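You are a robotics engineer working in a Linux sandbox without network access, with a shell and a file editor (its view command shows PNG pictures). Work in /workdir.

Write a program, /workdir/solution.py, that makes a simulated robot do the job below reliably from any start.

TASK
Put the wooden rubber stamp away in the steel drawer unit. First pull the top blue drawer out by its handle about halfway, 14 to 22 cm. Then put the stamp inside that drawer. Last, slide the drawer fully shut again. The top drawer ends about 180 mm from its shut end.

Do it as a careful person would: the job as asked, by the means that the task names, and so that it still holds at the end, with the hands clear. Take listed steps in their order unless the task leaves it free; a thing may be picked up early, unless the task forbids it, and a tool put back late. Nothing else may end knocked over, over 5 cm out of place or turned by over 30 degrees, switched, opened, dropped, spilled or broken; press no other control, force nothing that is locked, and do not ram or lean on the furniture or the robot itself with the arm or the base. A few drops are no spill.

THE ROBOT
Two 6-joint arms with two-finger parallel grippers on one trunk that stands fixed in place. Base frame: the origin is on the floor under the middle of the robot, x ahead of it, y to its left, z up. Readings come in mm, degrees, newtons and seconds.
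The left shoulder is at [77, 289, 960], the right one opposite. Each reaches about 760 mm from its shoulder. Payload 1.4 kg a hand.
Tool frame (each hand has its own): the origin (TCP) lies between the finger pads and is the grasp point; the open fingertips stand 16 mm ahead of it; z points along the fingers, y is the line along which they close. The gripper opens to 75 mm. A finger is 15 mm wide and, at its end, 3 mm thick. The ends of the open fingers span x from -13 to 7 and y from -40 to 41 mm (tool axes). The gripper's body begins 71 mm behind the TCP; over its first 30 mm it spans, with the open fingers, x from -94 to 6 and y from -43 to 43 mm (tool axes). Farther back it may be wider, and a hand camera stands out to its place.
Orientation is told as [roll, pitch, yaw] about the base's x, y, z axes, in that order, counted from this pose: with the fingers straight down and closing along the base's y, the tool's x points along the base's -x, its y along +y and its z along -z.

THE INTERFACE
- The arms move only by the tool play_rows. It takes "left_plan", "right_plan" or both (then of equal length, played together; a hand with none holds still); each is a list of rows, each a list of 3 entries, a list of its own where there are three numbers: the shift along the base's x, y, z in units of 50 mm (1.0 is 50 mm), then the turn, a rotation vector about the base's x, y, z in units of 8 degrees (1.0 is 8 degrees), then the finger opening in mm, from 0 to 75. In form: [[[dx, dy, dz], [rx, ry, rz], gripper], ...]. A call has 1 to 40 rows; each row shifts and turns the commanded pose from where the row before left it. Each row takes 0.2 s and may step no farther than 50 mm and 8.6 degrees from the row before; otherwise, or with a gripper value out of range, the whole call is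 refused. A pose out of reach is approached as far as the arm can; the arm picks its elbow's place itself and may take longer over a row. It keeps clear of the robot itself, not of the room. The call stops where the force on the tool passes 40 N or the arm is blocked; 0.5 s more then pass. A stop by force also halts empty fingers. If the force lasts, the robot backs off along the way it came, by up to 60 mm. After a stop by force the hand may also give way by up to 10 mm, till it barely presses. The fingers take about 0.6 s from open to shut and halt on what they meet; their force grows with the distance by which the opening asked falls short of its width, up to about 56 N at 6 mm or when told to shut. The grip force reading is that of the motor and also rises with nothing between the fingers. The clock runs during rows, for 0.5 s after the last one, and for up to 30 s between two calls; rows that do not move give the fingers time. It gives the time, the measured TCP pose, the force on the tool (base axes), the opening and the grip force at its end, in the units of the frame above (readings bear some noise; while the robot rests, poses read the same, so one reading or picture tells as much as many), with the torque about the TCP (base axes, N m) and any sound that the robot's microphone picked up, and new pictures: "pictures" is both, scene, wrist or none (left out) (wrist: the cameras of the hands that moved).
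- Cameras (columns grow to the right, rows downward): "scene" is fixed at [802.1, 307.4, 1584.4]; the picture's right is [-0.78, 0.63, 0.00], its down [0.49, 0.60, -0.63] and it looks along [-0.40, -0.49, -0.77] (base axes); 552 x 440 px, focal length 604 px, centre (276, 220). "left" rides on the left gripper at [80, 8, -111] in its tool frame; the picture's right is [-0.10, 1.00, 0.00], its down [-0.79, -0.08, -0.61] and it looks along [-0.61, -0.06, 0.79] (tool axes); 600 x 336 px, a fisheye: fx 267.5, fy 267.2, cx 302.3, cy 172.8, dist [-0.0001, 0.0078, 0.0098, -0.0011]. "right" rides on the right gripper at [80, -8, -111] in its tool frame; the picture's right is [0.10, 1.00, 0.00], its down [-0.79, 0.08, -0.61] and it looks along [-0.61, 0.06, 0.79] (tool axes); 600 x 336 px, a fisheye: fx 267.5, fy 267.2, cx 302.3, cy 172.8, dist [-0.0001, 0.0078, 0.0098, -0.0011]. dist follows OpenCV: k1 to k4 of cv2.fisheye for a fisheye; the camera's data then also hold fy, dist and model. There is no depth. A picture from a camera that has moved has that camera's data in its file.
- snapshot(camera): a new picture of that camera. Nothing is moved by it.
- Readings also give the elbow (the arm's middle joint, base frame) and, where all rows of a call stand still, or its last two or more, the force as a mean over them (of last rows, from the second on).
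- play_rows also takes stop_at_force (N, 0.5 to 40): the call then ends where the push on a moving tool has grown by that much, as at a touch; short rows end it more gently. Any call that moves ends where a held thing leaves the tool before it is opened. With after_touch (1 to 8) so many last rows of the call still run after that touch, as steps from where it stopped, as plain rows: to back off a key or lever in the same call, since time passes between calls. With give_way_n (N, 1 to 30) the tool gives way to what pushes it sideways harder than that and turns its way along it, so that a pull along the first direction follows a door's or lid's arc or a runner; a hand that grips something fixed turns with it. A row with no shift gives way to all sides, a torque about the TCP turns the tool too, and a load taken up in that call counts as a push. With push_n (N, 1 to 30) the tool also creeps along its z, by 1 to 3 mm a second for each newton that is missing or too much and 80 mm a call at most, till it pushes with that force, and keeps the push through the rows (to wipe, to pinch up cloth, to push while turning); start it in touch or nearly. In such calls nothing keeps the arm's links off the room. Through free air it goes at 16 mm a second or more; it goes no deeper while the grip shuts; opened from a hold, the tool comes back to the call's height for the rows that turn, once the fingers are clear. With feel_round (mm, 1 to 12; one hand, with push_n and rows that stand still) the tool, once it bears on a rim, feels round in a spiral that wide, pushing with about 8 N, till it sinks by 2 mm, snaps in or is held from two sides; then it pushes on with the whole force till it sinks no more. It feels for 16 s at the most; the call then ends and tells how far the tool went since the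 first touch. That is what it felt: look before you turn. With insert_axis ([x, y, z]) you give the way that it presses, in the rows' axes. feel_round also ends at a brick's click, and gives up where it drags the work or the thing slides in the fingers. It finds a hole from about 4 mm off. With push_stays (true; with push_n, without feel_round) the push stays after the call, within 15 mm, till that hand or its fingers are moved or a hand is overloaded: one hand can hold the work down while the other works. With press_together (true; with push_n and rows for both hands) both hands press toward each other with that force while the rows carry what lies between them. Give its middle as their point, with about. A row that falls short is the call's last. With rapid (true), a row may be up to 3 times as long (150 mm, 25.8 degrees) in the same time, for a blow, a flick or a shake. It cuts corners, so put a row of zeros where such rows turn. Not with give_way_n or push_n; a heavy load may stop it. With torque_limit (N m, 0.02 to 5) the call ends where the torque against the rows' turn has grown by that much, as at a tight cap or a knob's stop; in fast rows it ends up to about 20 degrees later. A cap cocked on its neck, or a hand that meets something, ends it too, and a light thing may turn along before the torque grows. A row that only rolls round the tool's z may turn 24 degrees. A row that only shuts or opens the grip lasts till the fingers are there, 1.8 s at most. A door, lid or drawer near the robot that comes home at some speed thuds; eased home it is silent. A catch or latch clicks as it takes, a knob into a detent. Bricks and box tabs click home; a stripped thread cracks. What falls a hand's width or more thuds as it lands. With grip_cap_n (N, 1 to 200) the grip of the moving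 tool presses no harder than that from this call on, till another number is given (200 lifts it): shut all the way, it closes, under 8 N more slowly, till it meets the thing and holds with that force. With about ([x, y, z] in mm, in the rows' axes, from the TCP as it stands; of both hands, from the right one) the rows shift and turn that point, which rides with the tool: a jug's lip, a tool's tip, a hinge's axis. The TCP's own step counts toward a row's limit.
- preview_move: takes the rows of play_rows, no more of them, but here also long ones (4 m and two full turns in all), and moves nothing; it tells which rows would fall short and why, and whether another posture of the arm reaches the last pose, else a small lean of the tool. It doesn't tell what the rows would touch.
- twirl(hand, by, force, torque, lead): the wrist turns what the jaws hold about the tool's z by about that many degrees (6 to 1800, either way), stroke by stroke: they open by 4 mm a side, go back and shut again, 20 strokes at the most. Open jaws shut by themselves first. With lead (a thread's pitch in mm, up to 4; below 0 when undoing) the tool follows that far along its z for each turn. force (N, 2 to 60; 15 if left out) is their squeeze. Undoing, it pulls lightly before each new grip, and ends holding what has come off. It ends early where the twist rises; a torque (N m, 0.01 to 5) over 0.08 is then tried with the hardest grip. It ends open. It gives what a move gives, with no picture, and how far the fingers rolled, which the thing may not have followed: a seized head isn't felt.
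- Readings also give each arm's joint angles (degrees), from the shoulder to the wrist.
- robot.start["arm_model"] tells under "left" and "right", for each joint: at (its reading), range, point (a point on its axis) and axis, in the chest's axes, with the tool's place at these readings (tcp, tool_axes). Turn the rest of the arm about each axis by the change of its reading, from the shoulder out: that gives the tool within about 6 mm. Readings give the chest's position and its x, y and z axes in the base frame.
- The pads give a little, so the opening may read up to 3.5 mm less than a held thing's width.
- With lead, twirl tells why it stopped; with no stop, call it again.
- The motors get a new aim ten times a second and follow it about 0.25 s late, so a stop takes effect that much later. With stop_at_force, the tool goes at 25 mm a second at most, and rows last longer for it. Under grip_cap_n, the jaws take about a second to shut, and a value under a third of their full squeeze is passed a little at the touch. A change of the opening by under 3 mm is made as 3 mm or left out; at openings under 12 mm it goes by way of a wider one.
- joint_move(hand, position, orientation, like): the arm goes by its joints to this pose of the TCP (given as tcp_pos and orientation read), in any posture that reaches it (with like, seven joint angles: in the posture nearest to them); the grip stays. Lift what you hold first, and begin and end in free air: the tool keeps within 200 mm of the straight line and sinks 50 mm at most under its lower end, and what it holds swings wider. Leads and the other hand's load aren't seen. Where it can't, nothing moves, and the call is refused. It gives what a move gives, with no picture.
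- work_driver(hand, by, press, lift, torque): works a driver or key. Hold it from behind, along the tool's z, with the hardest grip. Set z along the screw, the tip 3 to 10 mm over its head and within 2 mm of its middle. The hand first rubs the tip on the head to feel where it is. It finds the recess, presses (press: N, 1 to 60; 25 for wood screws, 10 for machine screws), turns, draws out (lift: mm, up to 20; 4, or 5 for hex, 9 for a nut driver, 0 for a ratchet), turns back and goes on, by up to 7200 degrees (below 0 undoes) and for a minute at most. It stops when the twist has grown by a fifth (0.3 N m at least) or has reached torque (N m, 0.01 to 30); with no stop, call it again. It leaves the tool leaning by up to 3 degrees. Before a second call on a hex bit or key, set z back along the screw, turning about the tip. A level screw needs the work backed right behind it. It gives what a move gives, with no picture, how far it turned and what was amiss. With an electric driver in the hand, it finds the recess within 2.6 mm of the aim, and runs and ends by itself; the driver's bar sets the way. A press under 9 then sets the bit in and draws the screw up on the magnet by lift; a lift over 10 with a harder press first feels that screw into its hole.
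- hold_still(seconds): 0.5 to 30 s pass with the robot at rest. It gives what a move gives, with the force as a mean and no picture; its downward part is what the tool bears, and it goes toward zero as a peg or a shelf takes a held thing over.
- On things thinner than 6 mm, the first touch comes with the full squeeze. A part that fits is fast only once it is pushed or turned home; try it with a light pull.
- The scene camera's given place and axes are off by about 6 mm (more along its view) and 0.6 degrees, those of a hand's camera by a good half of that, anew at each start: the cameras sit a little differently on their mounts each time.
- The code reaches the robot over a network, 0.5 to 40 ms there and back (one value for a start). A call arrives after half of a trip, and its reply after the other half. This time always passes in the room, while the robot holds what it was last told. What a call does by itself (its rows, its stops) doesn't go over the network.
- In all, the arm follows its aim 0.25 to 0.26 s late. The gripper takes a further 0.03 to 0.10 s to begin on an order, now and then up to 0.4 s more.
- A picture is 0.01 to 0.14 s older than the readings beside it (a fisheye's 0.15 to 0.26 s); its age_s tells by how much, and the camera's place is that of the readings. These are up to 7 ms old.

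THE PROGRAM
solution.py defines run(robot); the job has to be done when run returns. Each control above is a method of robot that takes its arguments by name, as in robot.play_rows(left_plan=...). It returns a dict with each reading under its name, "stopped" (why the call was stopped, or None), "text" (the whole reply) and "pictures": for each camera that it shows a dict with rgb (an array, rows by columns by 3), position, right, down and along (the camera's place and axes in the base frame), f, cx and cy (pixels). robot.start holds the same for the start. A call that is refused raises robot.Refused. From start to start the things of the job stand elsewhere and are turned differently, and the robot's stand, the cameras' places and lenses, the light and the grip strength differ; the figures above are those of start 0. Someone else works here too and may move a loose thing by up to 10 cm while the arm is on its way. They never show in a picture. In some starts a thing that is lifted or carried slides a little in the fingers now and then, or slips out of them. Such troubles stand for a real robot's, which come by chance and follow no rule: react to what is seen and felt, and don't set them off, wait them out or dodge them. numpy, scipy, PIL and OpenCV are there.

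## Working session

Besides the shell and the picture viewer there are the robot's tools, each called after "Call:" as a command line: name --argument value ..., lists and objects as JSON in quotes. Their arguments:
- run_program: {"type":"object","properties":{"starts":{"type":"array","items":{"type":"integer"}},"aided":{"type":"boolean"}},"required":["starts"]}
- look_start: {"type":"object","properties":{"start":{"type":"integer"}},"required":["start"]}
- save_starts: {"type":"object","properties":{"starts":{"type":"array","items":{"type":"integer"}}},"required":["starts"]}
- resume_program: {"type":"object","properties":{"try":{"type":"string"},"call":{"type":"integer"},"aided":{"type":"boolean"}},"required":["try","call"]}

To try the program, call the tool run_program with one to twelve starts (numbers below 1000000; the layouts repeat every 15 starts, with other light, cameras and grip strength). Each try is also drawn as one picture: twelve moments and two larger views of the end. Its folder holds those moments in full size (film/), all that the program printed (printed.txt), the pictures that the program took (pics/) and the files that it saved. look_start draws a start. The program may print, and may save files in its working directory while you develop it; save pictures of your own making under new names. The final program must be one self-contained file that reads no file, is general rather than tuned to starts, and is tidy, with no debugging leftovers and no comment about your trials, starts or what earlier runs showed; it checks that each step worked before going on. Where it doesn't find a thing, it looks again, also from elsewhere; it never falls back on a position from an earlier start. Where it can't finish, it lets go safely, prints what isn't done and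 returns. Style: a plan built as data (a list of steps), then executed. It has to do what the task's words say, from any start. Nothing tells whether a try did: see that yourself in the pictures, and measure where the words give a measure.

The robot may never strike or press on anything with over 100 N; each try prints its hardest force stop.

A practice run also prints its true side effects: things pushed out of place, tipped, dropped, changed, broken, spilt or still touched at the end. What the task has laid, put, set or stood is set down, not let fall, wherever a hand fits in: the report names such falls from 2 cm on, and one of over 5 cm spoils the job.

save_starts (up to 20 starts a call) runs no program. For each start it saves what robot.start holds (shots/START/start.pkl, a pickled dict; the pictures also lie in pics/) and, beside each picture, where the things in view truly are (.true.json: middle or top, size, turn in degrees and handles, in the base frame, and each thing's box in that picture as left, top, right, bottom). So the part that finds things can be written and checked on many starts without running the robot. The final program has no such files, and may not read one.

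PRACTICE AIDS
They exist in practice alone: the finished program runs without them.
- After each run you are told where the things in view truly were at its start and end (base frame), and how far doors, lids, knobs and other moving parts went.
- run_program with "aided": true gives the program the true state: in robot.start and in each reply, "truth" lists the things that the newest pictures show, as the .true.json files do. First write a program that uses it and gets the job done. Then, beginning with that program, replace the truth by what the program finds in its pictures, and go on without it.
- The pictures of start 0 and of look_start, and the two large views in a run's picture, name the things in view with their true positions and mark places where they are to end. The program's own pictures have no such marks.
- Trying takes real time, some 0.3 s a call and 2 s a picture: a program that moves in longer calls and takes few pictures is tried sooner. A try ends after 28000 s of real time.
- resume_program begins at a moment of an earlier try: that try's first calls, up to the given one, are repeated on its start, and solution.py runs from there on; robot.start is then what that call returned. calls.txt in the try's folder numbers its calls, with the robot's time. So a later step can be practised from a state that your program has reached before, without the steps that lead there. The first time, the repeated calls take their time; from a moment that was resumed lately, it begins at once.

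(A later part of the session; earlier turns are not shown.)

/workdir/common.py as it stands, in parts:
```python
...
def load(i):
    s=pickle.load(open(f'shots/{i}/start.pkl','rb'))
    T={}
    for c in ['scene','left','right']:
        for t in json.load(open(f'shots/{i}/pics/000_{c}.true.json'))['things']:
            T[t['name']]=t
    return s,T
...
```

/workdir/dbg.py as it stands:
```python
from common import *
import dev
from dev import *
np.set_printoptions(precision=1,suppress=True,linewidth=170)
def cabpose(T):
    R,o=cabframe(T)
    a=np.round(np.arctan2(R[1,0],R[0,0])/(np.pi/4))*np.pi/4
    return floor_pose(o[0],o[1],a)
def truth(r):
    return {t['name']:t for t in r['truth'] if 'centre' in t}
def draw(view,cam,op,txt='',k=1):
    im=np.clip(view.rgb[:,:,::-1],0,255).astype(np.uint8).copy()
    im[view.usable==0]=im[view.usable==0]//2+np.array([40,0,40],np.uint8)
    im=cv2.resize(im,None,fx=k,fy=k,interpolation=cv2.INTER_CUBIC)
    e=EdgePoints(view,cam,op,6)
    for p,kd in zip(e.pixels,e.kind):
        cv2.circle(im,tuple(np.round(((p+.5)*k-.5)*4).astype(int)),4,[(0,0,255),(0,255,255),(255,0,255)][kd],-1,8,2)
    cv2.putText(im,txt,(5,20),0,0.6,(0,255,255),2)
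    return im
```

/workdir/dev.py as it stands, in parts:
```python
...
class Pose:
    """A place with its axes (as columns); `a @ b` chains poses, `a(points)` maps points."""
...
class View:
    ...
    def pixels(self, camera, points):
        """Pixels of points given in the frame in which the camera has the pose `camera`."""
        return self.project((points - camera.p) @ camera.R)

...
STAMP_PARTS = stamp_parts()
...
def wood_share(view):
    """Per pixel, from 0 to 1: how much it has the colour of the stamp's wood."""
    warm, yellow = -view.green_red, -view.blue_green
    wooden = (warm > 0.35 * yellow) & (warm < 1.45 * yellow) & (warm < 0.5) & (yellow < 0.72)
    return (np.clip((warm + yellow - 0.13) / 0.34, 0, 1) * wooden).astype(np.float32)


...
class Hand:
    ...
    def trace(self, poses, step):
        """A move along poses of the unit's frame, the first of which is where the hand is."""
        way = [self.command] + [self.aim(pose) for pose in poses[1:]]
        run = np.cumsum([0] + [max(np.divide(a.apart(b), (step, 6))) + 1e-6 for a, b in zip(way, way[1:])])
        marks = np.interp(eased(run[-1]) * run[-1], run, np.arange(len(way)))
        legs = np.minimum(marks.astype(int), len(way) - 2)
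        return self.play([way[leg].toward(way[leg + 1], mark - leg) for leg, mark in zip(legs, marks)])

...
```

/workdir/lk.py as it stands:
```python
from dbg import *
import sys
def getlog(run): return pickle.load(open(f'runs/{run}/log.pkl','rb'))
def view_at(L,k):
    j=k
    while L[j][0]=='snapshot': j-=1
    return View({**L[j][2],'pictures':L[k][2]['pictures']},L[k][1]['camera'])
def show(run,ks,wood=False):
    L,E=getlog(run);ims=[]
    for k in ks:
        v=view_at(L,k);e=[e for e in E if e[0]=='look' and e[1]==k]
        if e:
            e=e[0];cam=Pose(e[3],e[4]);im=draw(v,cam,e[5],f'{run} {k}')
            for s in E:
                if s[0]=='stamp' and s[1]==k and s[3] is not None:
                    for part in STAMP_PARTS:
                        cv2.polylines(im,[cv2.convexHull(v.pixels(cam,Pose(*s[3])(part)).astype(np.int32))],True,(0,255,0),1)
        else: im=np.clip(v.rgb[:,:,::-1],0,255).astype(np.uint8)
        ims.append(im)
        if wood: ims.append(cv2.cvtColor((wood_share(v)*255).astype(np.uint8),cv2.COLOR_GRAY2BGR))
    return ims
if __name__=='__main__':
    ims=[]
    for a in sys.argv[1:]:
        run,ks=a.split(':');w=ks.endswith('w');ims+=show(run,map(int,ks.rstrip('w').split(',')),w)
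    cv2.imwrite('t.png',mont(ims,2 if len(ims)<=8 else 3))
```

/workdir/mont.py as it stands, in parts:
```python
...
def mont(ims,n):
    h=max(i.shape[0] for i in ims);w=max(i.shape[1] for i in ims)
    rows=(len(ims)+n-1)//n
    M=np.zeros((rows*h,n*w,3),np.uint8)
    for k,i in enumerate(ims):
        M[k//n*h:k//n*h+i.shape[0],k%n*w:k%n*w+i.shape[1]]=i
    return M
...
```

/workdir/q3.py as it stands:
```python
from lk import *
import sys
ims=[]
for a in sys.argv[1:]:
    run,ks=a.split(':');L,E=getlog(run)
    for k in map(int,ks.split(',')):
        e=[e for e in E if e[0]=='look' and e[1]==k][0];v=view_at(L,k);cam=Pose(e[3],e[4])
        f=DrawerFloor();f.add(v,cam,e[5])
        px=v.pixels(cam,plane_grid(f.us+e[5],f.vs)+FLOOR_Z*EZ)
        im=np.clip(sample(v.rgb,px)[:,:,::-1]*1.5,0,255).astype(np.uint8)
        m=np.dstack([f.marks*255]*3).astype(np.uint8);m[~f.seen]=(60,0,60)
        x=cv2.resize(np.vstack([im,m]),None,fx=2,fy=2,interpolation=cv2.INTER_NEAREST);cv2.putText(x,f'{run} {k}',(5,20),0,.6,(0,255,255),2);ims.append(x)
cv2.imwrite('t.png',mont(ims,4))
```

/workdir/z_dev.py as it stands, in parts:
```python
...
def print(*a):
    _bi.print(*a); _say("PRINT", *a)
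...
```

```bash
cd /workdir; cat > sm.sh <<'E'
#!/bin/bash
for r in "$@"; do echo "== $r"; grep -E "STAMP|FOLLOW|PRINT|LOOK [0-9]+ False|heard|\[\"|\['" runs/$r/trace.txt | grep -v "plan_" | sed -e 's/array//g' -e 's/np.float64//g' | cut -c1-190; done
E
chmod +x sm.sh; ./sm.sh 011_start19 011_start28 011_start21; grep -n -A22 plan_push runs/011_start28/trace.txt | head -40 | cut -c1-290
```

```text
== 011_start19
  STAMP scene (([-120. ,  -35. ,  783.6]), 'standing', False, 0.91, 1.0) true [-116.  -36.  784.] 0.3s
  STAMP scene (([-119.5,  -35.2,  783.8]), 'standing', False, 0.9, 1.0) true [-116.  -36.  784.] 0.3s
  STAMP right (([-113.3,  -39.5,  779.3]), 'standing', False, 0.95, 1.0) true [-116.  -36.  784.] 0.4s
  STAMP right (([-114.3,  -40.2,  778.3]), 'standing', False, 0.95, 1.0) true [-116.  -36.  784.] 0.2s
  FOLLOW [-113.5  -41.4  777.4] ov 0.97 in tool [-3.2 -0.7 -2. ] tilt 0.7 true [-116.  -36.  784.] 0.0s
  FOLLOW [-114.3  -41.8  809.1] ov 0.97 in tool [-4.8  0.6 -5.5] tilt 1.2 true [-117.  -35.  818.] 0.0s
  FOLLOW [ 39.6   0.9 808.4] ov 0.96 in tool [-5.6  0.7 -5.2] tilt 0.8 true [ 40.   5. 819.] 0.0s
  FOLLOW [ 44.1  -1.4 737.9] ov 0.96 in tool [-5.4  0.6 -5.5] tilt 1.7 true [ 45.   1. 745.] 0.0s
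  FOLLOW [ 43.4   3.1 663.5] ov 0.95 in tool [-5.6  0.3 -5.2] tilt 0.4 true [ 46.   6. 669.] 0.0s
  STAMP right (([ 60.5, -93.5, 578.7]), 'on its end', True, 0.65, 0.77) true [ 43. -65. 564.] 0.2s
PRINT The stamp is in the top drawer, and the drawer is shut.
== 011_start28
  STAMP scene (([-188.8,   35. ,  783.3]), 'standing', False, 0.78, 1.0) true [-184.   30.  784.] 0.1s
25 l t46.5 at [192.2   4.1 631.3] lag [-25.9   4.1   3.2] 4.4d F [-5.6  3.9 -1.2] w 34.7 op 179.6 out of reach ["left hand out of reach, approached as far as the arm can: row 5 (row 5: the a
  STAMP scene (([-189.2,   34.7,  784. ]), 'standing', False, 0.8, 1.0) true [-184.   30.  784.] 0.1s
  STAMP right (([-191.1,   26.8,  782.2]), 'standing', False, 0.79, 1.0) true [-184.   30.  784.] 0.1s
  STAMP right (([-190.9,   29. ,  782.3]), 'standing', False, 0.79, 1.0) true [-184.   30.  784.] 0.1s
  FOLLOW [-190.6   30.8  780.8] ov 0.80 in tool [-4.2 -2.9 -1.2] tilt 5.9 true [-184.   30.  784.] 0.0s
  FOLLOW [-190.    33.   807.9] ov 0.80 in tool [-5.9 -3.9 -2.3] tilt 13.2 true [-183.   33.  811.] 0.0s
  FOLLOW [ 29.  -70.8 808.8] ov 0.79 in tool [-7.8 -3.8  0. ] tilt 15.9 true [ 27. -63. 811.] 0.0s
  FOLLOW [ 28.4 -77.8 735.5] ov 0.79 in tool [-8.5 -3.7  0.4] tilt 13.1 true [ 28. -70. 738.] 0.0s
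  LOOK 58 False n17 s0.80 m0.63 op 182.4 true 179.8 shift [-2.  11.8 -3.8] twist [ 1.2 -1.7  0.4] 0.5s
  FOLLOW [ 32.7 -80.7 661.7] ov 0.70 in tool [-9.4 -3.7  2.6] tilt 13.4 true [ 31. -70. 665.] 0.0s
  STAMP right None true [  16. -118.  561.] 0.0s
  STAMP scene None true [  16. -118.  561.] 0.1s
  STAMP right None true [  16. -118.  561.] 0.1s
  STAMP right None true [  16. -118.  561.] 0.2s
  STAMP right None true [  16. -118.  561.] 0.2s
  STAMP right (([  23.7, -113.8,  562. ]), 'on its side', True, 0.9, 0.58) true [  16. -118.  561.] 0.2s
87 l t142.9 at [204.3  -2.  648.9] lag [-3.4 -0.7  6.8] 0.3d F [ 0.9 -3.8  2.9] w 0.0 op 179.8 out of reach ["left hand out of reach, approached as far as the arm can: row 3 (row 3: the arm 
PRINT slide the drawer shut: the left hand didn't get there (out of reach)
PRINT The stamp is in the top drawer, and the drawer is shut.
== 011_start21
  STAMP scene (([-109.2,  115.8,  782.7]), 'standing', False, 0.89, 1.0) true [-104.  120.  784.] 0.1s
  STAMP scene (([-109.6,  116.5,  783.4]), 'standing', False, 0.89, 1.0) true [-104.  120.  784.] 0.2s
  STAMP right (([-105.2,  120. ,  783.4]), 'standing', False, 0.95, 1.0) true [-104.  120.  784.] 0.2s
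  STAMP right (([-106.1,  120.3,  782.5]), 'standing', False, 0.94, 1.0) true [-104.  120.  784.] 0.3s
  FOLLOW [-106.3  120.   781.6] ov 0.95 in tool [-3.5  1.1 -4.6] tilt 0.0 true [-104.  120.  784.] 0.0s
  FOLLOW [-103.1  122.3  804.6] ov 0.96 in tool [-3.7  0.8 -5.1] tilt 1.6 true [-101.  122.  808.] 0.0s
  FOLLOW [ 27.2 133.1 807. ] ov 0.96 in tool [-4.8 -0.6 -3.9] tilt 1.9 true [ 24. 136. 809.] 0.0s
  FOLLOW [ 19.9 129.5 732.1] ov 0.95 in tool [-4.8 -0.6 -3.9] tilt 4.7 true [ 20. 131. 738.] 0.0s
  FOLLOW [ 15.2 127.6 661.1] ov 0.93 in tool [-5.4 -0.2 -2.5] tilt 5.1 true [ 19. 133. 670.] 0.0s
  STAMP right (([ 30.6, 134.8, 581.9]), 'standing', True, 0.92, 1.0) true [ 30. 135. 584.] 0.1s
82 l t141.5 at [  7.6  -2.5 620.3] lag [18.4 -2.5 -3.3] 3.8d F [ 7.8 -0.5  5.3] w 0.0 op -0.0  ['heard: thud']
PRINT The stamp is in the top drawer, and the drawer is shut.
110:  plan_push ['left', -1.0, 6.0, 0.0, 0.0, 0] 0.4s
111-  route 0.0s
112-80 r t127.3 at [ 132.9  374.7 1017.9] lag [-2.3  0.6 -1. ] 0.5d F [-3.5  1.6  2.4] w 50.4 op 179.8  
113-  route 3.7s
114-81 l t136.9 at [204.   -0.2 702.9] lag [-4.3 -0.2  6.2] 0.7d F [ 0.7 -1.6  3.1] w 0.0 op 179.8  
115-82 l t137.6 at [204.3   0.2 703. ] lag [-4.   0.2  6.3] 0.8d F [ 1.2 -1.7  2.2] w 0.0 op 179.8  
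116-  LOOK 83 True n91 s0.72 m0.73 op 183.1 true 179.8 shift [-12.2  -5.2  -7.2] twist [-3.3  1.6  0.6] 1.1s
117-84 l t140.4 at [204.7   1.9 661.5] lag [-4.8  2.1  6. ] 0.6d F [-0.8  1.1  1.6] w 0.0 op 179.8  
118-85 l t141.2 at [204.6   1.9 661.6] lag [-4.9  2.1  6.1] 0.6d F [0.4 0.4 1.9] w 0.0 op 179.8  
119-  LOOK 86 True n64 s0.64 m0.67 op 183.9 true 179.8 shift [-13.6  -6.   -8.7] twist [-2.9  1.9  0.9] 0.6s
120-87 l t142.9 at [204.3  -2.  648.9] lag [-3.4 -0.7  6.8] 0.3d F [ 0.9 -3.8  2.9] w 0.0 op 179.8 out of reach ["left hand out of reach, approached as far as the arm can: row 3 (row 3: the arm would meet the robot's body; short by 10.0 mm and 0.0 degrees)"]
121-PRINT slide the drawer shut: the left hand didn't get there (out of reach)
122-88 l t143.7 at [204.3  -2.  648.9] lag [0. 0. 0.] 0.1d F [ 1.3 -3.9  2.1] w 0.0 op 179.8  
123-89 l t145.0 at [207.7  -3.4 670.2] lag [ 0.  -1.  -9.5] 0.4d F [-1.5  3.3 -2. ] w 0.0 op 179.8  
124-90 l t145.7 at [207.7  -3.4 670.1] lag [ 0.  -1.  -9.6] 0.4d F [-2.1  3.6 -2.9] w 0.0 op 179.8  
125-  LOOK 91 True n67 s0.64 m0.64 op 183.3 true 179.8 shift [-13.6  -3.4  -9.5] twist [-3.3  2.1  1.2] 0.7s
126:  plan_push ['right', 1.0, 4.0, 0.0, 0.0, 0] 0.4s
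127-  route 4.0s
128-92 l t157.4 at [ 109.3 -524.2 1004.3] lag [-1.1 -1.5 -5.1] 0.8d F [-0.6  0.2  0.2] w 0.0 op 179.8  
129-  route 4.0s
130-93 r t166.6 at [206.3  -2.2 699.4] lag [-0.6 -2.2  1.9] 0.9d F [-0.5  0.   1.9] w 0.0 op 179.8  
131-94 r t167.3 at [206.3  -2.2 699.4] lag [-0.6 -2.2  1.9] 0.9d F [0.5 0.6 1.7] w 0.0 op 179.8  
132-  LOOK 95 True n90 s0.71 m0.72 op 182.8 true 179.8 shift [-1.  16.1 -1.1] twist [ 1.5  0.2 -0.1] 1.1s
133-96 r t169.9 at [204.9   3.5 662.6] lag [0.4 1.3 1.8] 0.8d F [1.4 1.4 1.7] w 0.0 op 179.8  
134-97 r t170.7 at [204.9   3.5 662.6] lag [0.4 1.3 1.8] 0.8d F [0.1 2.1 1.5] w 0.0 op 179.8  
135-  LOOK 98 True n70 s0.68 m0.68 op 183.3 true 179.8 shift [-1.6 14.9 -2.3] twist [ 1.1  0.4 -0.5] 0.6s
136-99 r t172.8 at [202.1  -0.9 627.8] lag [0.5 0.4 2. ] 0.3d F [2.4 1.5 2.3] w 0.0 op 179.8  
137-100 r t176.5 at [ 37.9   3.7 622.4] lag [15.1  3.7 -1.2] 2.7d F [6.2 1.  4.8] w 0.0 op 29.3  
138-101 r t178.3 at [ 19.2   4.2 622.5] lag [16.2  4.2 -1.1] 2.8d F [6.1 1.6 4.8] w 0.0 op 10.8  
139-102 r t181.6 at [ 11.6   4.1 622.4] lag [16.6  4.1 -1.2] 3.1d F [6.4 2.1 4.7] w 0.0 op 3.4  
140-103 r t184.9 at [  8.1   4.6 622.3] lag [21.1  4.6 -1.3] 3.9d F [8.7 1.5 6.4] w 0.0 op -0.0  
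141-104 r t188.2 at [  7.9   5.  621.8] lag [28.9  5.  -1.8] 5.7d F [11.1  1.3  8.3] w 0.0 op -0.0  
142-105 r t190.4 at [ 22.9   9.2 615.2] lag [ 1.   4.3 -6.6] 0.6d F [-2.8 -0.8 -4.2] w 0.0 op -0.0  
143-106 r t192.1 at [ 39.3   8.2 667.2] lag [-0.7  1.6 -6.3] 0.4d F [-2.8 -2.5 -3.4] w 0.0 op -0.0  
144-107 r t192.8 at [ 39.4   8.3 667.1] lag [-0.6  1.7 -6.4] 0.3d F [-3.2 -1.5 -2.7] w 0.0 op -0.0  
145-  LOOK 108 True n141 s0.68 m0.65 op -2.1 true -0.0 shift [-3.1 15.5 -0.4] twist [ 0.6 -1.6 -0.4] 1.4s
146-  route 3.2s
147-109 r t202.1 at [ 128.9  385.6 1014.1] lag [-0.3  0.5 -4.5] 0.8d F [-0.4 -1.1 -2.7] w 0.0 op -0.0  
148-PRINT The stamp is in the top drawer, and the drawer is shut.
```

View /workdir/runs/011_start19/film.png

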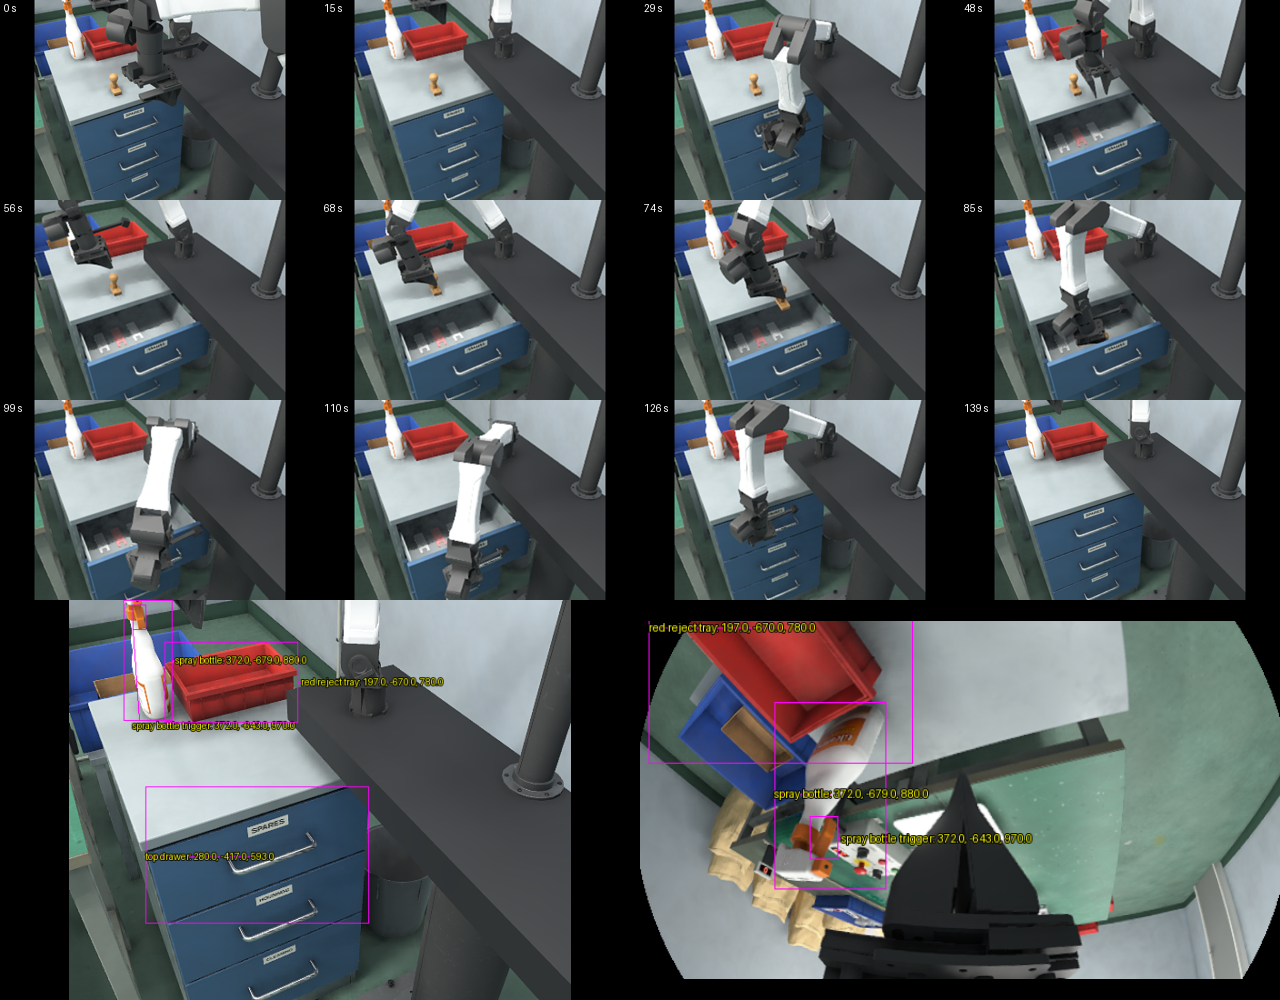

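```bash
cd /workdir && grep -A26 "plan_set_down" runs/011_start19/trace.txt | cut -c1-200 | sed -e 's/array//g'| head -30;  grep -E "plan_view|plan_pick|plan_set_down|LOOK" runs/011_start28/trace.txt | cut -c1-200 | sed -e 's/array//g' | sed -n 5,24p; OMP_NUM_THREADS=1 python lk.py 011_start28:30w,42w 011_start19:53,61
```

```text
  plan_set_down [(([ 43.9,   5.8, 602.9]), 'z', [-0.09, 0.2, -0.98], 'x', [0.26, 0.95, 0.17]), 0.5, 1.33] 0.2s
  plan_carry 30 0.1s
39 r t74.3 at [ 40.7   5.4 830. ] lag [-3.3 -0.5 -1.9] 0.6d F [ 0.   1.5 -0.3] w 28.4 op 182.7  
40 r t75.0 at [ 40.8   5.5 830. ] lag [-3.2 -0.4 -1.9] 0.6d F [-0.1 -0.1 -1.1] w 28.4 op 182.7  
  LOOK 41 True n75 s0.73 m0.67 op 181.2 true 182.7 shift [ 0.8 -2.8 -7.1] twist [-2.6  2.   1.6] 0.9s
  FOLLOW [ 39.6   0.9 808.4] ov 0.96 in tool [-5.6  0.7 -5.2] tilt 0.8 true [ 40.   5. 819.] 0.0s
42 r t78.1 at [ 45.5   2.6 756.8] lag [-1.5 -3.7  2.1] 0.7d F [-1.1  0.4  1.2] w 28.4 op 182.7  
43 r t78.8 at [ 44.8   4.1 754.3] lag [-1.  -4.8  2.7] 0.8d F [ 0.9 -1.1  0.6] w 28.4 op 182.7  
44 r t79.6 at [ 44.4   4.6 753.9] lag [-1.4 -4.3  2.3] 0.7d F [-0.2  0.4  1.2] w 28.4 op 182.7  
  LOOK 45 True n61 s0.73 m0.58 op 181.2 true 182.7 shift [-0.5 -2.4 -4.1] twist [-3.   1.3  1.6] 0.6s
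  FOLLOW [ 44.1  -1.4 737.9] ov 0.96 in tool [-5.4  0.6 -5.5] tilt 1.7 true [ 45.   1. 745.] 0.0s
46 r t82.3 at [ 44.5   9.6 681.5] lag [-0.8 -0.6  1. ] 0.3d F [-1.2  2.3  1.9] w 28.4 op 182.7  
47 r t83.0 at [ 44.5   9.6 681.5] lag [-0.8 -0.6  1. ] 0.3d F [-0.9  1.7  1.8] w 28.4 op 182.7  
  LOOK 48 True n64 s0.96 m0.99 op 181.2 true 182.7 shift [-1.2 -2.4 -3.1] twist [-3.2  1.6  1.5] 0.5s
  FOLLOW [ 43.4   3.1 663.5] ov 0.95 in tool [-5.6  0.3 -5.2] tilt 0.4 true [ 46.   6. 669.] 0.0s
49 r t85.3 at [ 44.4   6.  629. ] lag [-0.3 -0.4  2.1] 0.4d F [0.  1.7 3.5] w 28.4 op 182.7  
50 r t86.7 at [ 44.9   4.7 611. ] lag [ 0.2 -1.7  1.9] 0.4d F [-0.6  1.2  3.6] w 28.4 op 182.7  
51 r t87.8 at [ 44.8   4.8 609.3] lag [ 0.1 -1.6  4.2] 0.3d F [-0.9  0.9  4.3] w 28.4 op 182.7  
52 r t88.9 at [ 44.7   3.7 608.7] lag [ 0.  -2.7  7.6] 0.4d F [ 0.9 -1.8  3.8] w 28.4 op 182.7  
53 r t89.7 at [ 44.6   4.6 609.5] lag [-0.1  0.9  0.8] 0.2d F [0.2 0.9 0.8] w 28.4 op 182.7  
54 r t90.8 at [ 44.7   4.4 609.5] lag [0.  0.7 0.8] 0.2d F [0.  1.5 1.3] w 50.4 op 182.7  
55 r t94.3 at [ 43.3   6.6 801.2] lag [-1.4  2.2 -3.8] 0.8d F [ 0.1  0.4 -2.3] w 50.4 op 182.7  
56 r t95.0 at [ 43.4   6.6 801.2] lag [-1.3  2.2 -3.8] 0.8d F [ 0.5 -0.9 -1.6] w 50.4 op 182.7  
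  LOOK 57 True n46 s0.64 m0.61 op 181.2 true 182.7 shift [-0.2 -2.9 -7.6] twist [-3.5  1.2  1.7] 0.6s
  STAMP right (([ 60.5, -93.5, 578.7]), 'on its end', True, 0.65, 0.77) true [ 43. -65. 564.] 0.2s
  plan_push ['right', 1.0, 22.0, 0.0, -35.0, 0] 0.5s
  route 0.0s
  plan_view ['left', (([ 95.3, -86.6, 840. ]), 'z', [0.0, 0.0, -1.0], 'x', [0.5, -0.87, 0.0])] 0.0s
  LOOK 30 True n111 s0.75 m0.59 op 182.4 true 179.8 shift [ 0.6 -4.9 -7.8] twist [-1.6  2.9 -0.5] 1.1s
  plan_pick ['right', ('z', [-0.67, -0.07, -0.74], 'x', [0.66, 0.38, -0.64])] 0.9s
  LOOK 35 True n36 s0.68 m0.00 op 182.4 true 179.8 shift [ 2.1  4.9 -3.6] twist [-0.1 -1.4  0.7] 0.7s
  LOOK 39 True n49 s0.80 m0.00 op 182.4 true 179.8 shift [ 1.7  5.6 -5.3] twist [-0.3 -1.2  0.8] 0.4s
  LOOK 42 True n40 s0.73 m0.00 op 182.4 true 179.8 shift [ 0.9  5.4 -5.7] twist [-0.5 -1.1  1.1] 0.4s
  LOOK 48 True n36 s0.69 m0.00 op 182.4 true 179.8 shift [ 0.8  5.1 -6.3] twist [-0.4 -1.4  1.1] 0.4s
  plan_set_down [(([ 28.8, -83.5, 602.9]), 'z', [-0.1, -0.68, -0.73], 'x', [-0.19, 0.73, -0.65]), 0.56, 1.4] 0.1s
  LOOK 51 True n76 s0.89 m0.85 op 182.4 true 179.8 shift [-0.7  9.6 -3.2] twist [ 1.4 -1.7  0.2] 0.9s
  LOOK 55 True n90 s0.93 m0.90 op 182.4 true 179.8 shift [-2.  11.8 -3.8] twist [ 1.2 -1.7  0.4] 0.6s
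  LOOK 58 False n17 s0.80 m0.63 op 182.4 true 179.8 shift [-2.  11.8 -3.8] twist [ 1.2 -1.7  0.4] 0.5s
  LOOK 66 True n81 s0.91 m0.86 op 182.4 true 179.8 shift [-1.  11.5 -3.7] twist [ 1.2 -1.6  0.3] 0.6s
  plan_view ['right', (([ 74.5, 147.7, 840. ]), 'z', [0.0, 0.0, -1.0], 'x', [0.17, 0.98, 0.0])] 0.0s
  LOOK 70 True n80 s0.77 m0.70 op 182.4 true 179.8 shift [2.5 9.6 2. ] twist [-0.1 -0.2  0.3] 0.9s
  plan_view ['right', (([-109.3,  125.5,  880. ]), 'z', [-0.13, -0.22, -0.97], 'x', [0.48, 0.84, -0.26])] 0.0s
  LOOK 73 True n82 s0.78 m0.83 op 182.4 true 179.8 shift [3.  4.8 1.7] twist [-0.2 -1.3 -0. ] 0.8s
  plan_view ['right', (([ 48.5,   0. , 840. ]), 'z', [0.0, 0.0, -1.0], 'x', [1.0, -0.0, 0.0])] 0.0s
  LOOK 76 True n101 s0.89 m0.90 op 182.4 true 179.8 shift [-0.2  8.5  2.3] twist [-0.4 -1.3  0.1] 1.0s
  plan_view ['right', (([-105.6,   49.6,  840. ]), 'z', [-0.24, -0.09, -0.97], 'x', [0.91, 0.33, -0.26])] 0.0s
  LOOK 79 True n68 s0.77 m0.00 op 182.4 true 179.8 shift [ 2.9  4.4 -0.1] twist [-0.4 -1.3  0.3] 1.0sTraceback (most recent call last):
  File "/workdir/lk.py", line 25, in <module>
    run,ks=a.split(':');w=ks.endswith('w');ims+=show(run,map(int,ks.rstrip('w').split(',')),w)
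                                                ~~~~^^^^^^^^^^^^^^^^^^^^^^^^^^^^^^^^^^^^^^^^^^
  File "/workdir/lk.py", line 10, in show
    for k in ks:
             ^^
ValueError: invalid literal for int() with base 10: '30w'
```

```bash
cd /workdir && OMP_NUM_THREADS=1 python q3.py 011_start28:30 011_start19:20 011_start26:20 011_start21:29 2>&1 | tail -2; cp t.png t2.png; OMP_NUM_THREADS=1 python lk.py 011_start28:42,66,76w 011_start19:48,57; grep -E "LOOK" runs/011_start{19,26,21}/trace.txt | grep -A1 -B1 -E " (19|20|21|22|23|28|29|30) " | cut -c1-90
```

```text
      ~~~~~~~~~~~~~~~~~~~~~~~~~~~~~~~~~~~~~~~~~~^^^
IndexError: list index out of range
runs/011_start19/trace.txt:  LOOK 10 True n137 s0.75 m0.76 op 0.0 true 0.0 shift [ 4.3 -2.
runs/011_start19/trace.txt:  LOOK 20 True n96 s0.91 m0.91 op 181.2 true 182.7 shift [ 0.5 
runs/011_start19/trace.txt:  LOOK 25 True n52 s0.72 m0.95 op 181.2 true 182.7 shift [ 3.4 
runs/011_start19/trace.txt:  LOOK 29 True n50 s0.74 m0.92 op 181.2 true 182.7 shift [ 2.1 
runs/011_start19/trace.txt:  LOOK 32 True n44 s0.73 m0.93 op 181.2 true 182.7 shift [ 2.5 
--
runs/011_start26/trace.txt:  LOOK 10 True n208 s0.85 m0.93 op 0.0 true 0.0 shift [-0.1  0.
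runs/011_start26/trace.txt:  LOOK 21 True n46 s0.79 m0.85 op 185.8 true 182.3 shift [-0.7 
runs/011_start26/trace.txt:  LOOK 25 True n58 s0.81 m0.89 op 185.8 true 182.3 shift [ -7.5
runs/011_start26/trace.txt:  LOOK 29 True n40 s0.72 m0.82 op 185.8 true 182.3 shift [ -7.8
runs/011_start26/trace.txt:  LOOK 32 True n39 s0.77 m0.80 op 185.8 true 182.3 shift [ -5.7
--
runs/011_start21/trace.txt:  LOOK 13 True n71 s0.47 m0.54 op 0.0 true 0.0 shift [ 7.  -5.1
runs/011_start21/trace.txt:  LOOK 21 True n36 s0.41 m0.46 op 97.7 true 94.5 shift [ 7.2 -8
runs/011_start21/trace.txt:  LOOK 29 True n109 s0.81 m0.64 op 165.5 true 163.8 shift [12.5
runs/011_start21/trace.txt:  LOOK 34 True n60 s0.67 m0.00 op 165.5 true 163.8 shift [ 0.9 
```

View /workdir/t.png

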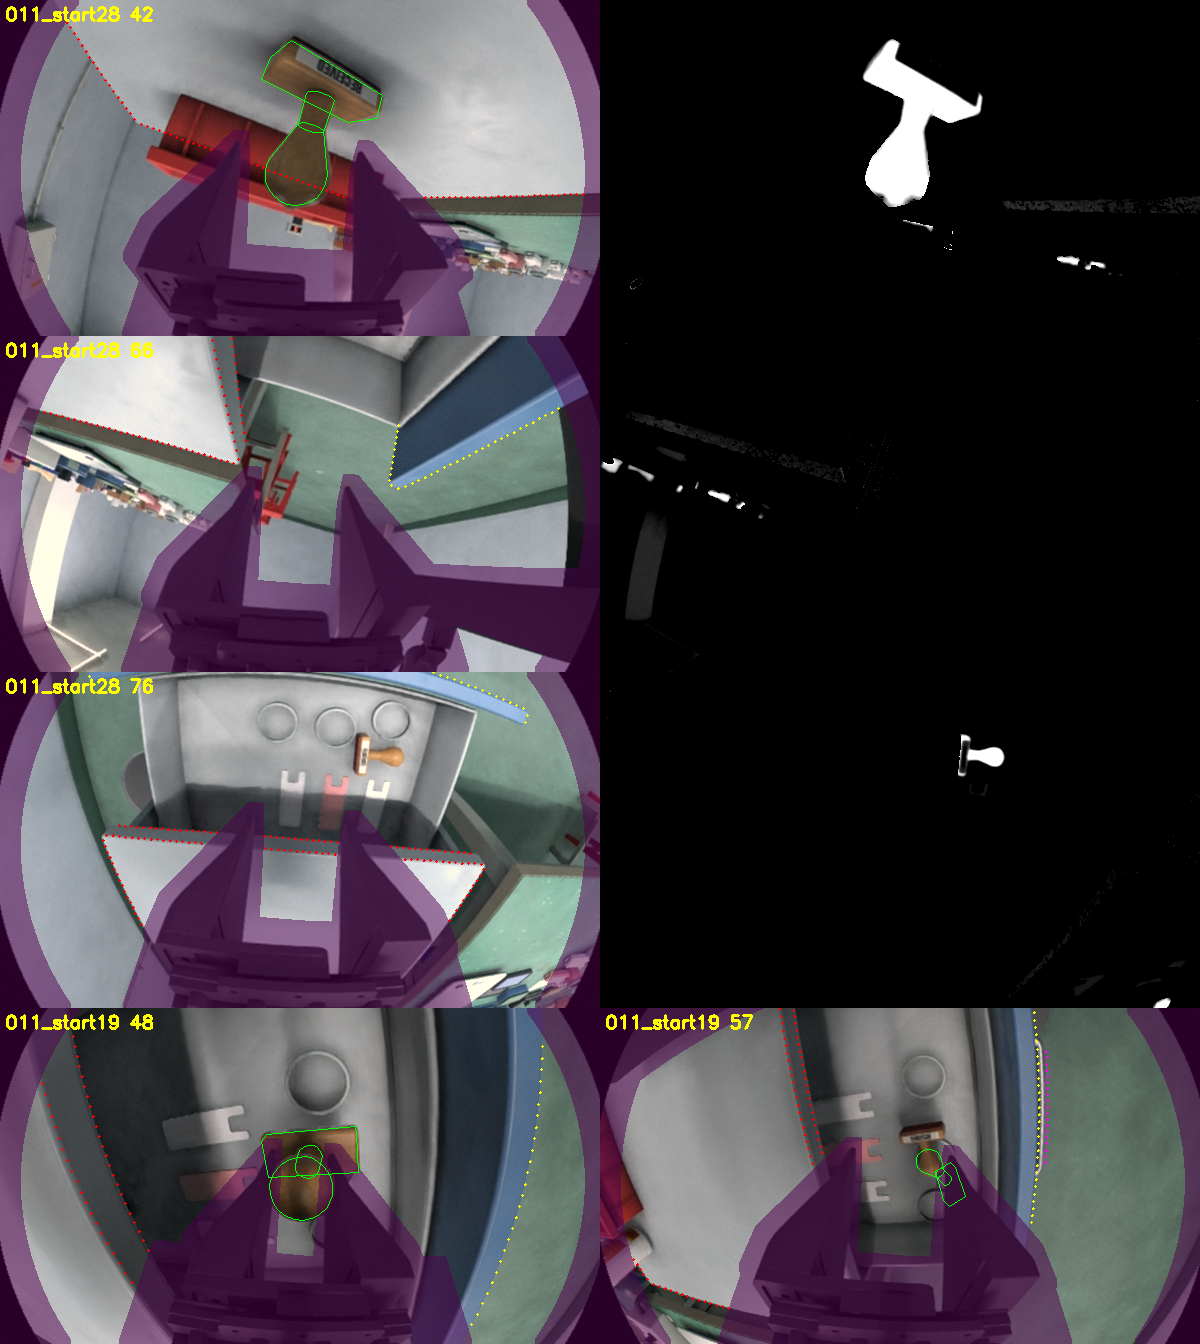

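```bash
cd /workdir && grep -A22 plan_push runs/011_start21/trace.txt | cut -c1-170; grep -B3 -A12 plan_hook runs/011_start21/trace.txt | cut -c1-170; grep -l thud runs/011*/trace.txt; grep -h -E "LOOK [0-9]+ False" runs/011*/trace.txt | cut -c1-100; grep -h FOLLOW runs/011*/trace.txt | awk '{for(i=1;i<=NF;i++) if($i=="ov") printf "%s ", $(i+1)} NR%5==0{print ""}'
```

```text
  plan_push ['left', -1.0, -2.0, 0.0, 0.0, 0] 0.4s
  route 0.0s
70 r t113.6 at [  68.8  535.6 1007.9] lag [ 1.7  0.2 -5.1] 1.1d F [ 0.2 -1.3 -2.4] w 50.2 op 163.7  
  route 4.0s
71 l t122.8 at [178.7   0.5 700.8] lag [-3.5  0.5  1.2] 0.5d F [ 0.  -0.5  0.6] w 0.0 op 163.7  
72 l t123.6 at [178.7   0.4 700.8] lag [-3.5  0.4  1.2] 0.5d F [ 0.8 -0.9  2. ] w 0.0 op 163.7  
  LOOK 73 True n80 s0.72 m0.72 op 166.7 true 163.7 shift [ 8.1 -3.9 -3.7] twist [-0.7  3.1  3.9] 1.1s
74 l t126.2 at [181.5   2.2 665.3] lag [-6.6  2.6  1.8] 0.4d F [-1.7  0.6  1.6] w 0.0 op 163.7  
75 l t126.9 at [181.6   2.1 665.3] lag [-6.5  2.5  1.8] 0.4d F [-0.5 -0.7  2.1] w 0.0 op 163.7  
  LOOK 76 True n60 s0.65 m0.65 op 166.9 true 163.7 shift [ 7.3 -6.5 -2.7] twist [0.3 2.5 3.3] 0.6s
77 l t129.0 at [190.   -2.4 629.7] lag [-2.5  0.   1.8] 0.4d F [ 0.2 -2.1  2.8] w 0.0 op 163.7  
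78 l t129.8 at [186.8   1.9 629.6] lag [-2.4  2.4  1.8] 0.7d F [ 0.3 -2.2  2.1] w 0.0 op 163.7  
79 l t133.3 at [ 35.5  -1.9 620.5] lag [12.8 -1.9 -3.1] 2.8d F [ 6.5 -1.3  3.2] w 0.0 op 27.6  
80 l t134.8 at [ 20.2  -2.  620.5] lag [15.  -2.  -3.1] 3.2d F [ 5.7 -1.   4.1] w 0.0 op 12.3  
81 l t138.2 at [ 12.7  -2.3 620.4] lag [15.5 -2.3 -3.2] 3.3d F [ 6.5 -1.8  4.2] w 0.0 op 4.9  
82 l t141.5 at [  7.6  -2.5 620.3] lag [18.4 -2.5 -3.3] 3.8d F [ 7.8 -0.5  5.3] w 0.0 op -0.0  ['heard: thud']
83 l t144.8 at [  7.5  -2.8 620.2] lag [26.2 -2.8 -3.4] 5.6d F [10.3 -0.4  7.6] w 0.0 op -0.0  
84 l t146.7 at [ 18.6  -5.1 616.7] lag [-2.9 -2.3 -3.5] 0.3d F [ 0.  -1.7 -1. ] w 0.0 op -0.0  
85 l t148.5 at [ 30.9  -3.6 669.4] lag [-4.6  0.2 -5.4] 0.3d F [-3.4  3.2 -4. ] w 0.0 op -0.0  
86 l t149.2 at [ 31.4  -3.4 669.9] lag [-4.1  0.4 -4.9] 0.3d F [-2.3  0.8 -2.2] w 0.0 op -0.0  
  LOOK 87 True n106 s0.61 m0.80 op -2.0 true -0.0 shift [ 2.6 -5.6 -1.4] twist [2.3 0.9 2.8] 1.5s
  route 3.4s
88 l t159.0 at [  77.3 -366.2 1013.2] lag [-2.2  0.  -4.4] 0.7d F [-1.1 -0.2 -1.5] w 0.0 op -0.0  
17 l t32.9 at [ 94.5   4.  629.9] lag [-16.8   3.6   4. ] 3.5d F [-4.8 -1.7  0.7] w 11.3 op 94.5  
18 l t34.2 at [ 93.    3.1 630.1] lag [-1.5 -0.9  0.2] 0.4d F [-0.   0.2 -0.1] w 11.3 op 94.5  
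19 l t35.3 at [ 93.4   2.8 630. ] lag [-1.1 -1.2  0.1] 0.3d F [-0.7  0.4 -0.9] w 34.2 op 94.5  
  plan_hook ['left', -1.0, 0.0, 0.0, 0.0, 164.0] 0.0s
20 l t36.1 at [ 93.4   2.8 630. ] lag [-1.1 -1.2  0.1] 0.3d F [-0.7  0.3 -0.5] w 34.2 op 94.5  
  LOOK 21 True n36 s0.41 m0.46 op 97.7 true 94.5 shift [ 7.2 -8.1 -1.6] twist [2.6 2.5 2. ] 1.9s
22 l t39.7 at [105.8   2.2 631.4] lag [-2.9  2.2  2.4] 1.3d F [ 0.5 -0.2  0.8] w 34.2 op 94.5  
23 l t41.6 at [154.8   3.6 628.9] lag [-20.2   3.6  -0.1] 4.4d F [-2.5 -1.8  0.6] w 34.5 op 140.6  
24 l t43.0 at [177.7   4.1 627.7] lag [-22.5   4.1  -1.3] 4.3d F [-3.5  0.7 -1.6] w 34.5 op 163.7  
25 l t44.5 at [174.7   3.9 628. ] lag [-3.  -0.2  0.3] 0.4d F [ 0.6 -1.3  1.2] w 34.2 op 163.7  
26 l t46.2 at [173.    4.6 678.2] lag [-2.7  0.6 -3.6] 0.2d F [-0.4  2.  -3.4] w 34.2 op 163.8  
  plan_view ['left', (array([ 88.1, -86.6, 840. ]), 'z', [0.0, 0.0, -1.0], 'x', [0.5, -0.87, 0.0])] 0.0s
  route 4.6s
27 l t54.4 at [ 89.8 -85.5 835.1] lag [ 1.7  1.1 -4.9] 0.9d F [ 0.6  0.4 -3.8] w 34.2 op 163.8  
28 l t55.1 at [ 89.6 -85.6 835.1] lag [ 1.5  1.  -4.9] 0.9d F [ 1.2  0.7 -1.3] w 34.2 op 163.8  
  LOOK 29 True n109 s0.81 m0.64 op 165.5 true 163.8 shift [12.5 -1.  -4.2] twist [2.1 4.6 2.7] 1.1s
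runs/011_start18/trace.txt
runs/011_start21/trace.txt
  LOOK 28 False n12 s0.37 m0.00 op 186.2 true 182.6 shift [-2.3  1.2  4.4] twist [0.4 1.  0.6] 0.9s
  LOOK 31 False n11 s0.37 m0.00 op 186.2 true 182.6 shift [-2.3  1.2  4.4] twist [0.4 1.  0.6] 0.8s
  LOOK 36 False n9 s0.34 m0.00 op 186.2 true 182.6 shift [-2.3  1.2  4.4] twist [0.4 1.  0.6] 0.9s
  LOOK 44 False n13 s0.41 m0.00 op 186.2 true 182.6 shift [-2.3  1.2  4.4] twist [0.4 1.  0.6] 0.8s
  LOOK 53 False n0 s0.00 m0.00 op 186.2 true 182.6 shift [-1.2  2.6 -0.6] twist [0.5 0.1 0.7] 0.1s
  LOOK 13 False n26 s0.36 m0.27 op 0.0 true 0.0 shift [ 0.6  0.3 -1.7] twist [ 0.3 -0.7 -0.5] 0.7s
  LOOK 58 False n17 s0.80 m0.63 op 182.4 true 179.8 shift [-2.  11.8 -3.8] twist [ 1.2 -1.7  0.4] 0.
0.88 0.89 0.88 0.89 0.89 
0.96 0.96 0.97 0.96 0.96 
0.97 0.97 0.96 0.96 0.95 
0.95 0.96 0.95 0.94 0.93 
0.95 0.96 0.96 0.95 0.93 
0.95 0.96 0.96 0.96 0.96 
0.96 0.95 0.95 0.96 0.95 
0.96 0.98 0.97 0.97 0.95 
0.91 0.95 0.95 0.95 0.95 
0.95 0.96 0.96 0.96 0.91 
0.80 0.80 0.79 0.79 0.70 
0.82 0.85 0.84 0.89 0.83 
```

```bash
cd /workdir && cat > q7.py <<'E'
from lk import *
ims=[]
for run,k in (('011_start28',35),('011_start28',39),('011_start28',42),('011_start28',76),('011_start28',79),('011_start19',57)):
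    L,E=getlog(run);v=view_at(L,k);e=[e for e in E if e[0]=='look' and e[1]==k][0];cam=Pose(e[3],e[4])
    w=wood_share(v)*v.usable;n,lab,st,ce=cv2.connectedComponentsWithStats((w>.5).astype(np.uint8));j=1+st[1:,4].argmax();x,y=ce[j];r=int(max(st[j,2:4])*.8)
    x0,y0=int(max(x-r,0)),int(max(y-r,0));im=np.clip(v.rgb[y0:y0+2*r,x0:x0+2*r,::-1]*1.3,0,255).astype(np.uint8);z=420/(2*r)
    im=cv2.resize(im,None,fx=z,fy=z,interpolation=cv2.INTER_CUBIC);im=cv2.copyMakeBorder(im,0,420-im.shape[0] if im.shape[0]<420 else 0,0,max(420-im.shape[1],0),0)[:420,:420]
    for s in E:
        if s[0]=='stamp' and s[1]==k and s[3] is not None:
            P=Pose(*s[3]);parts=STAMP_PARTS+[np.array([(a,sg*13.5,b) for a in(-26,26) for b in(-57,-46)]) for sg in (1,-1) if (cam.p-P.p)@P.R[:,1]*sg>0]
            for part in parts: cv2.polylines(im,[cv2.convexHull(((v.pixels(cam,P(part))-(x0,y0)+.5)*z).astype(np.int32))],True,(0,255,0),1)
    ims.append(im)
cv2.imwrite('t.png',mont(ims,3))
E
OMP_NUM_THREADS=1 python q7.py; python - <<'E'
import json
for t in json.load(open('/workdir/shots/0/pics/000_scene.true.json'))['things']: print(t)
E
```

```text
{'name': 'top drawer', 'centre': [528.0, -203.0, 593.0], 'handles': [[401.0, -76.0, 632.0]], 'moves': 'slides', 'axis': [-0.71, 0.71, 0.0], 'now': 0.0, 'shut_open': [0.0, 360.0], 'box': [271, 235, 317, 440]}
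{'name': 'rubber stamp', 'centre': [583.0, -106.0, 784.0], 'size': [62.0, 32.0, 78.0], 'yaw': -62.0, 'tilt': 0, 'foot_top_z': [745.0, 823.0], 'handles': [[583.0, -106.0, 806.0]], 'box': [194, 301, 237, 345]}
```

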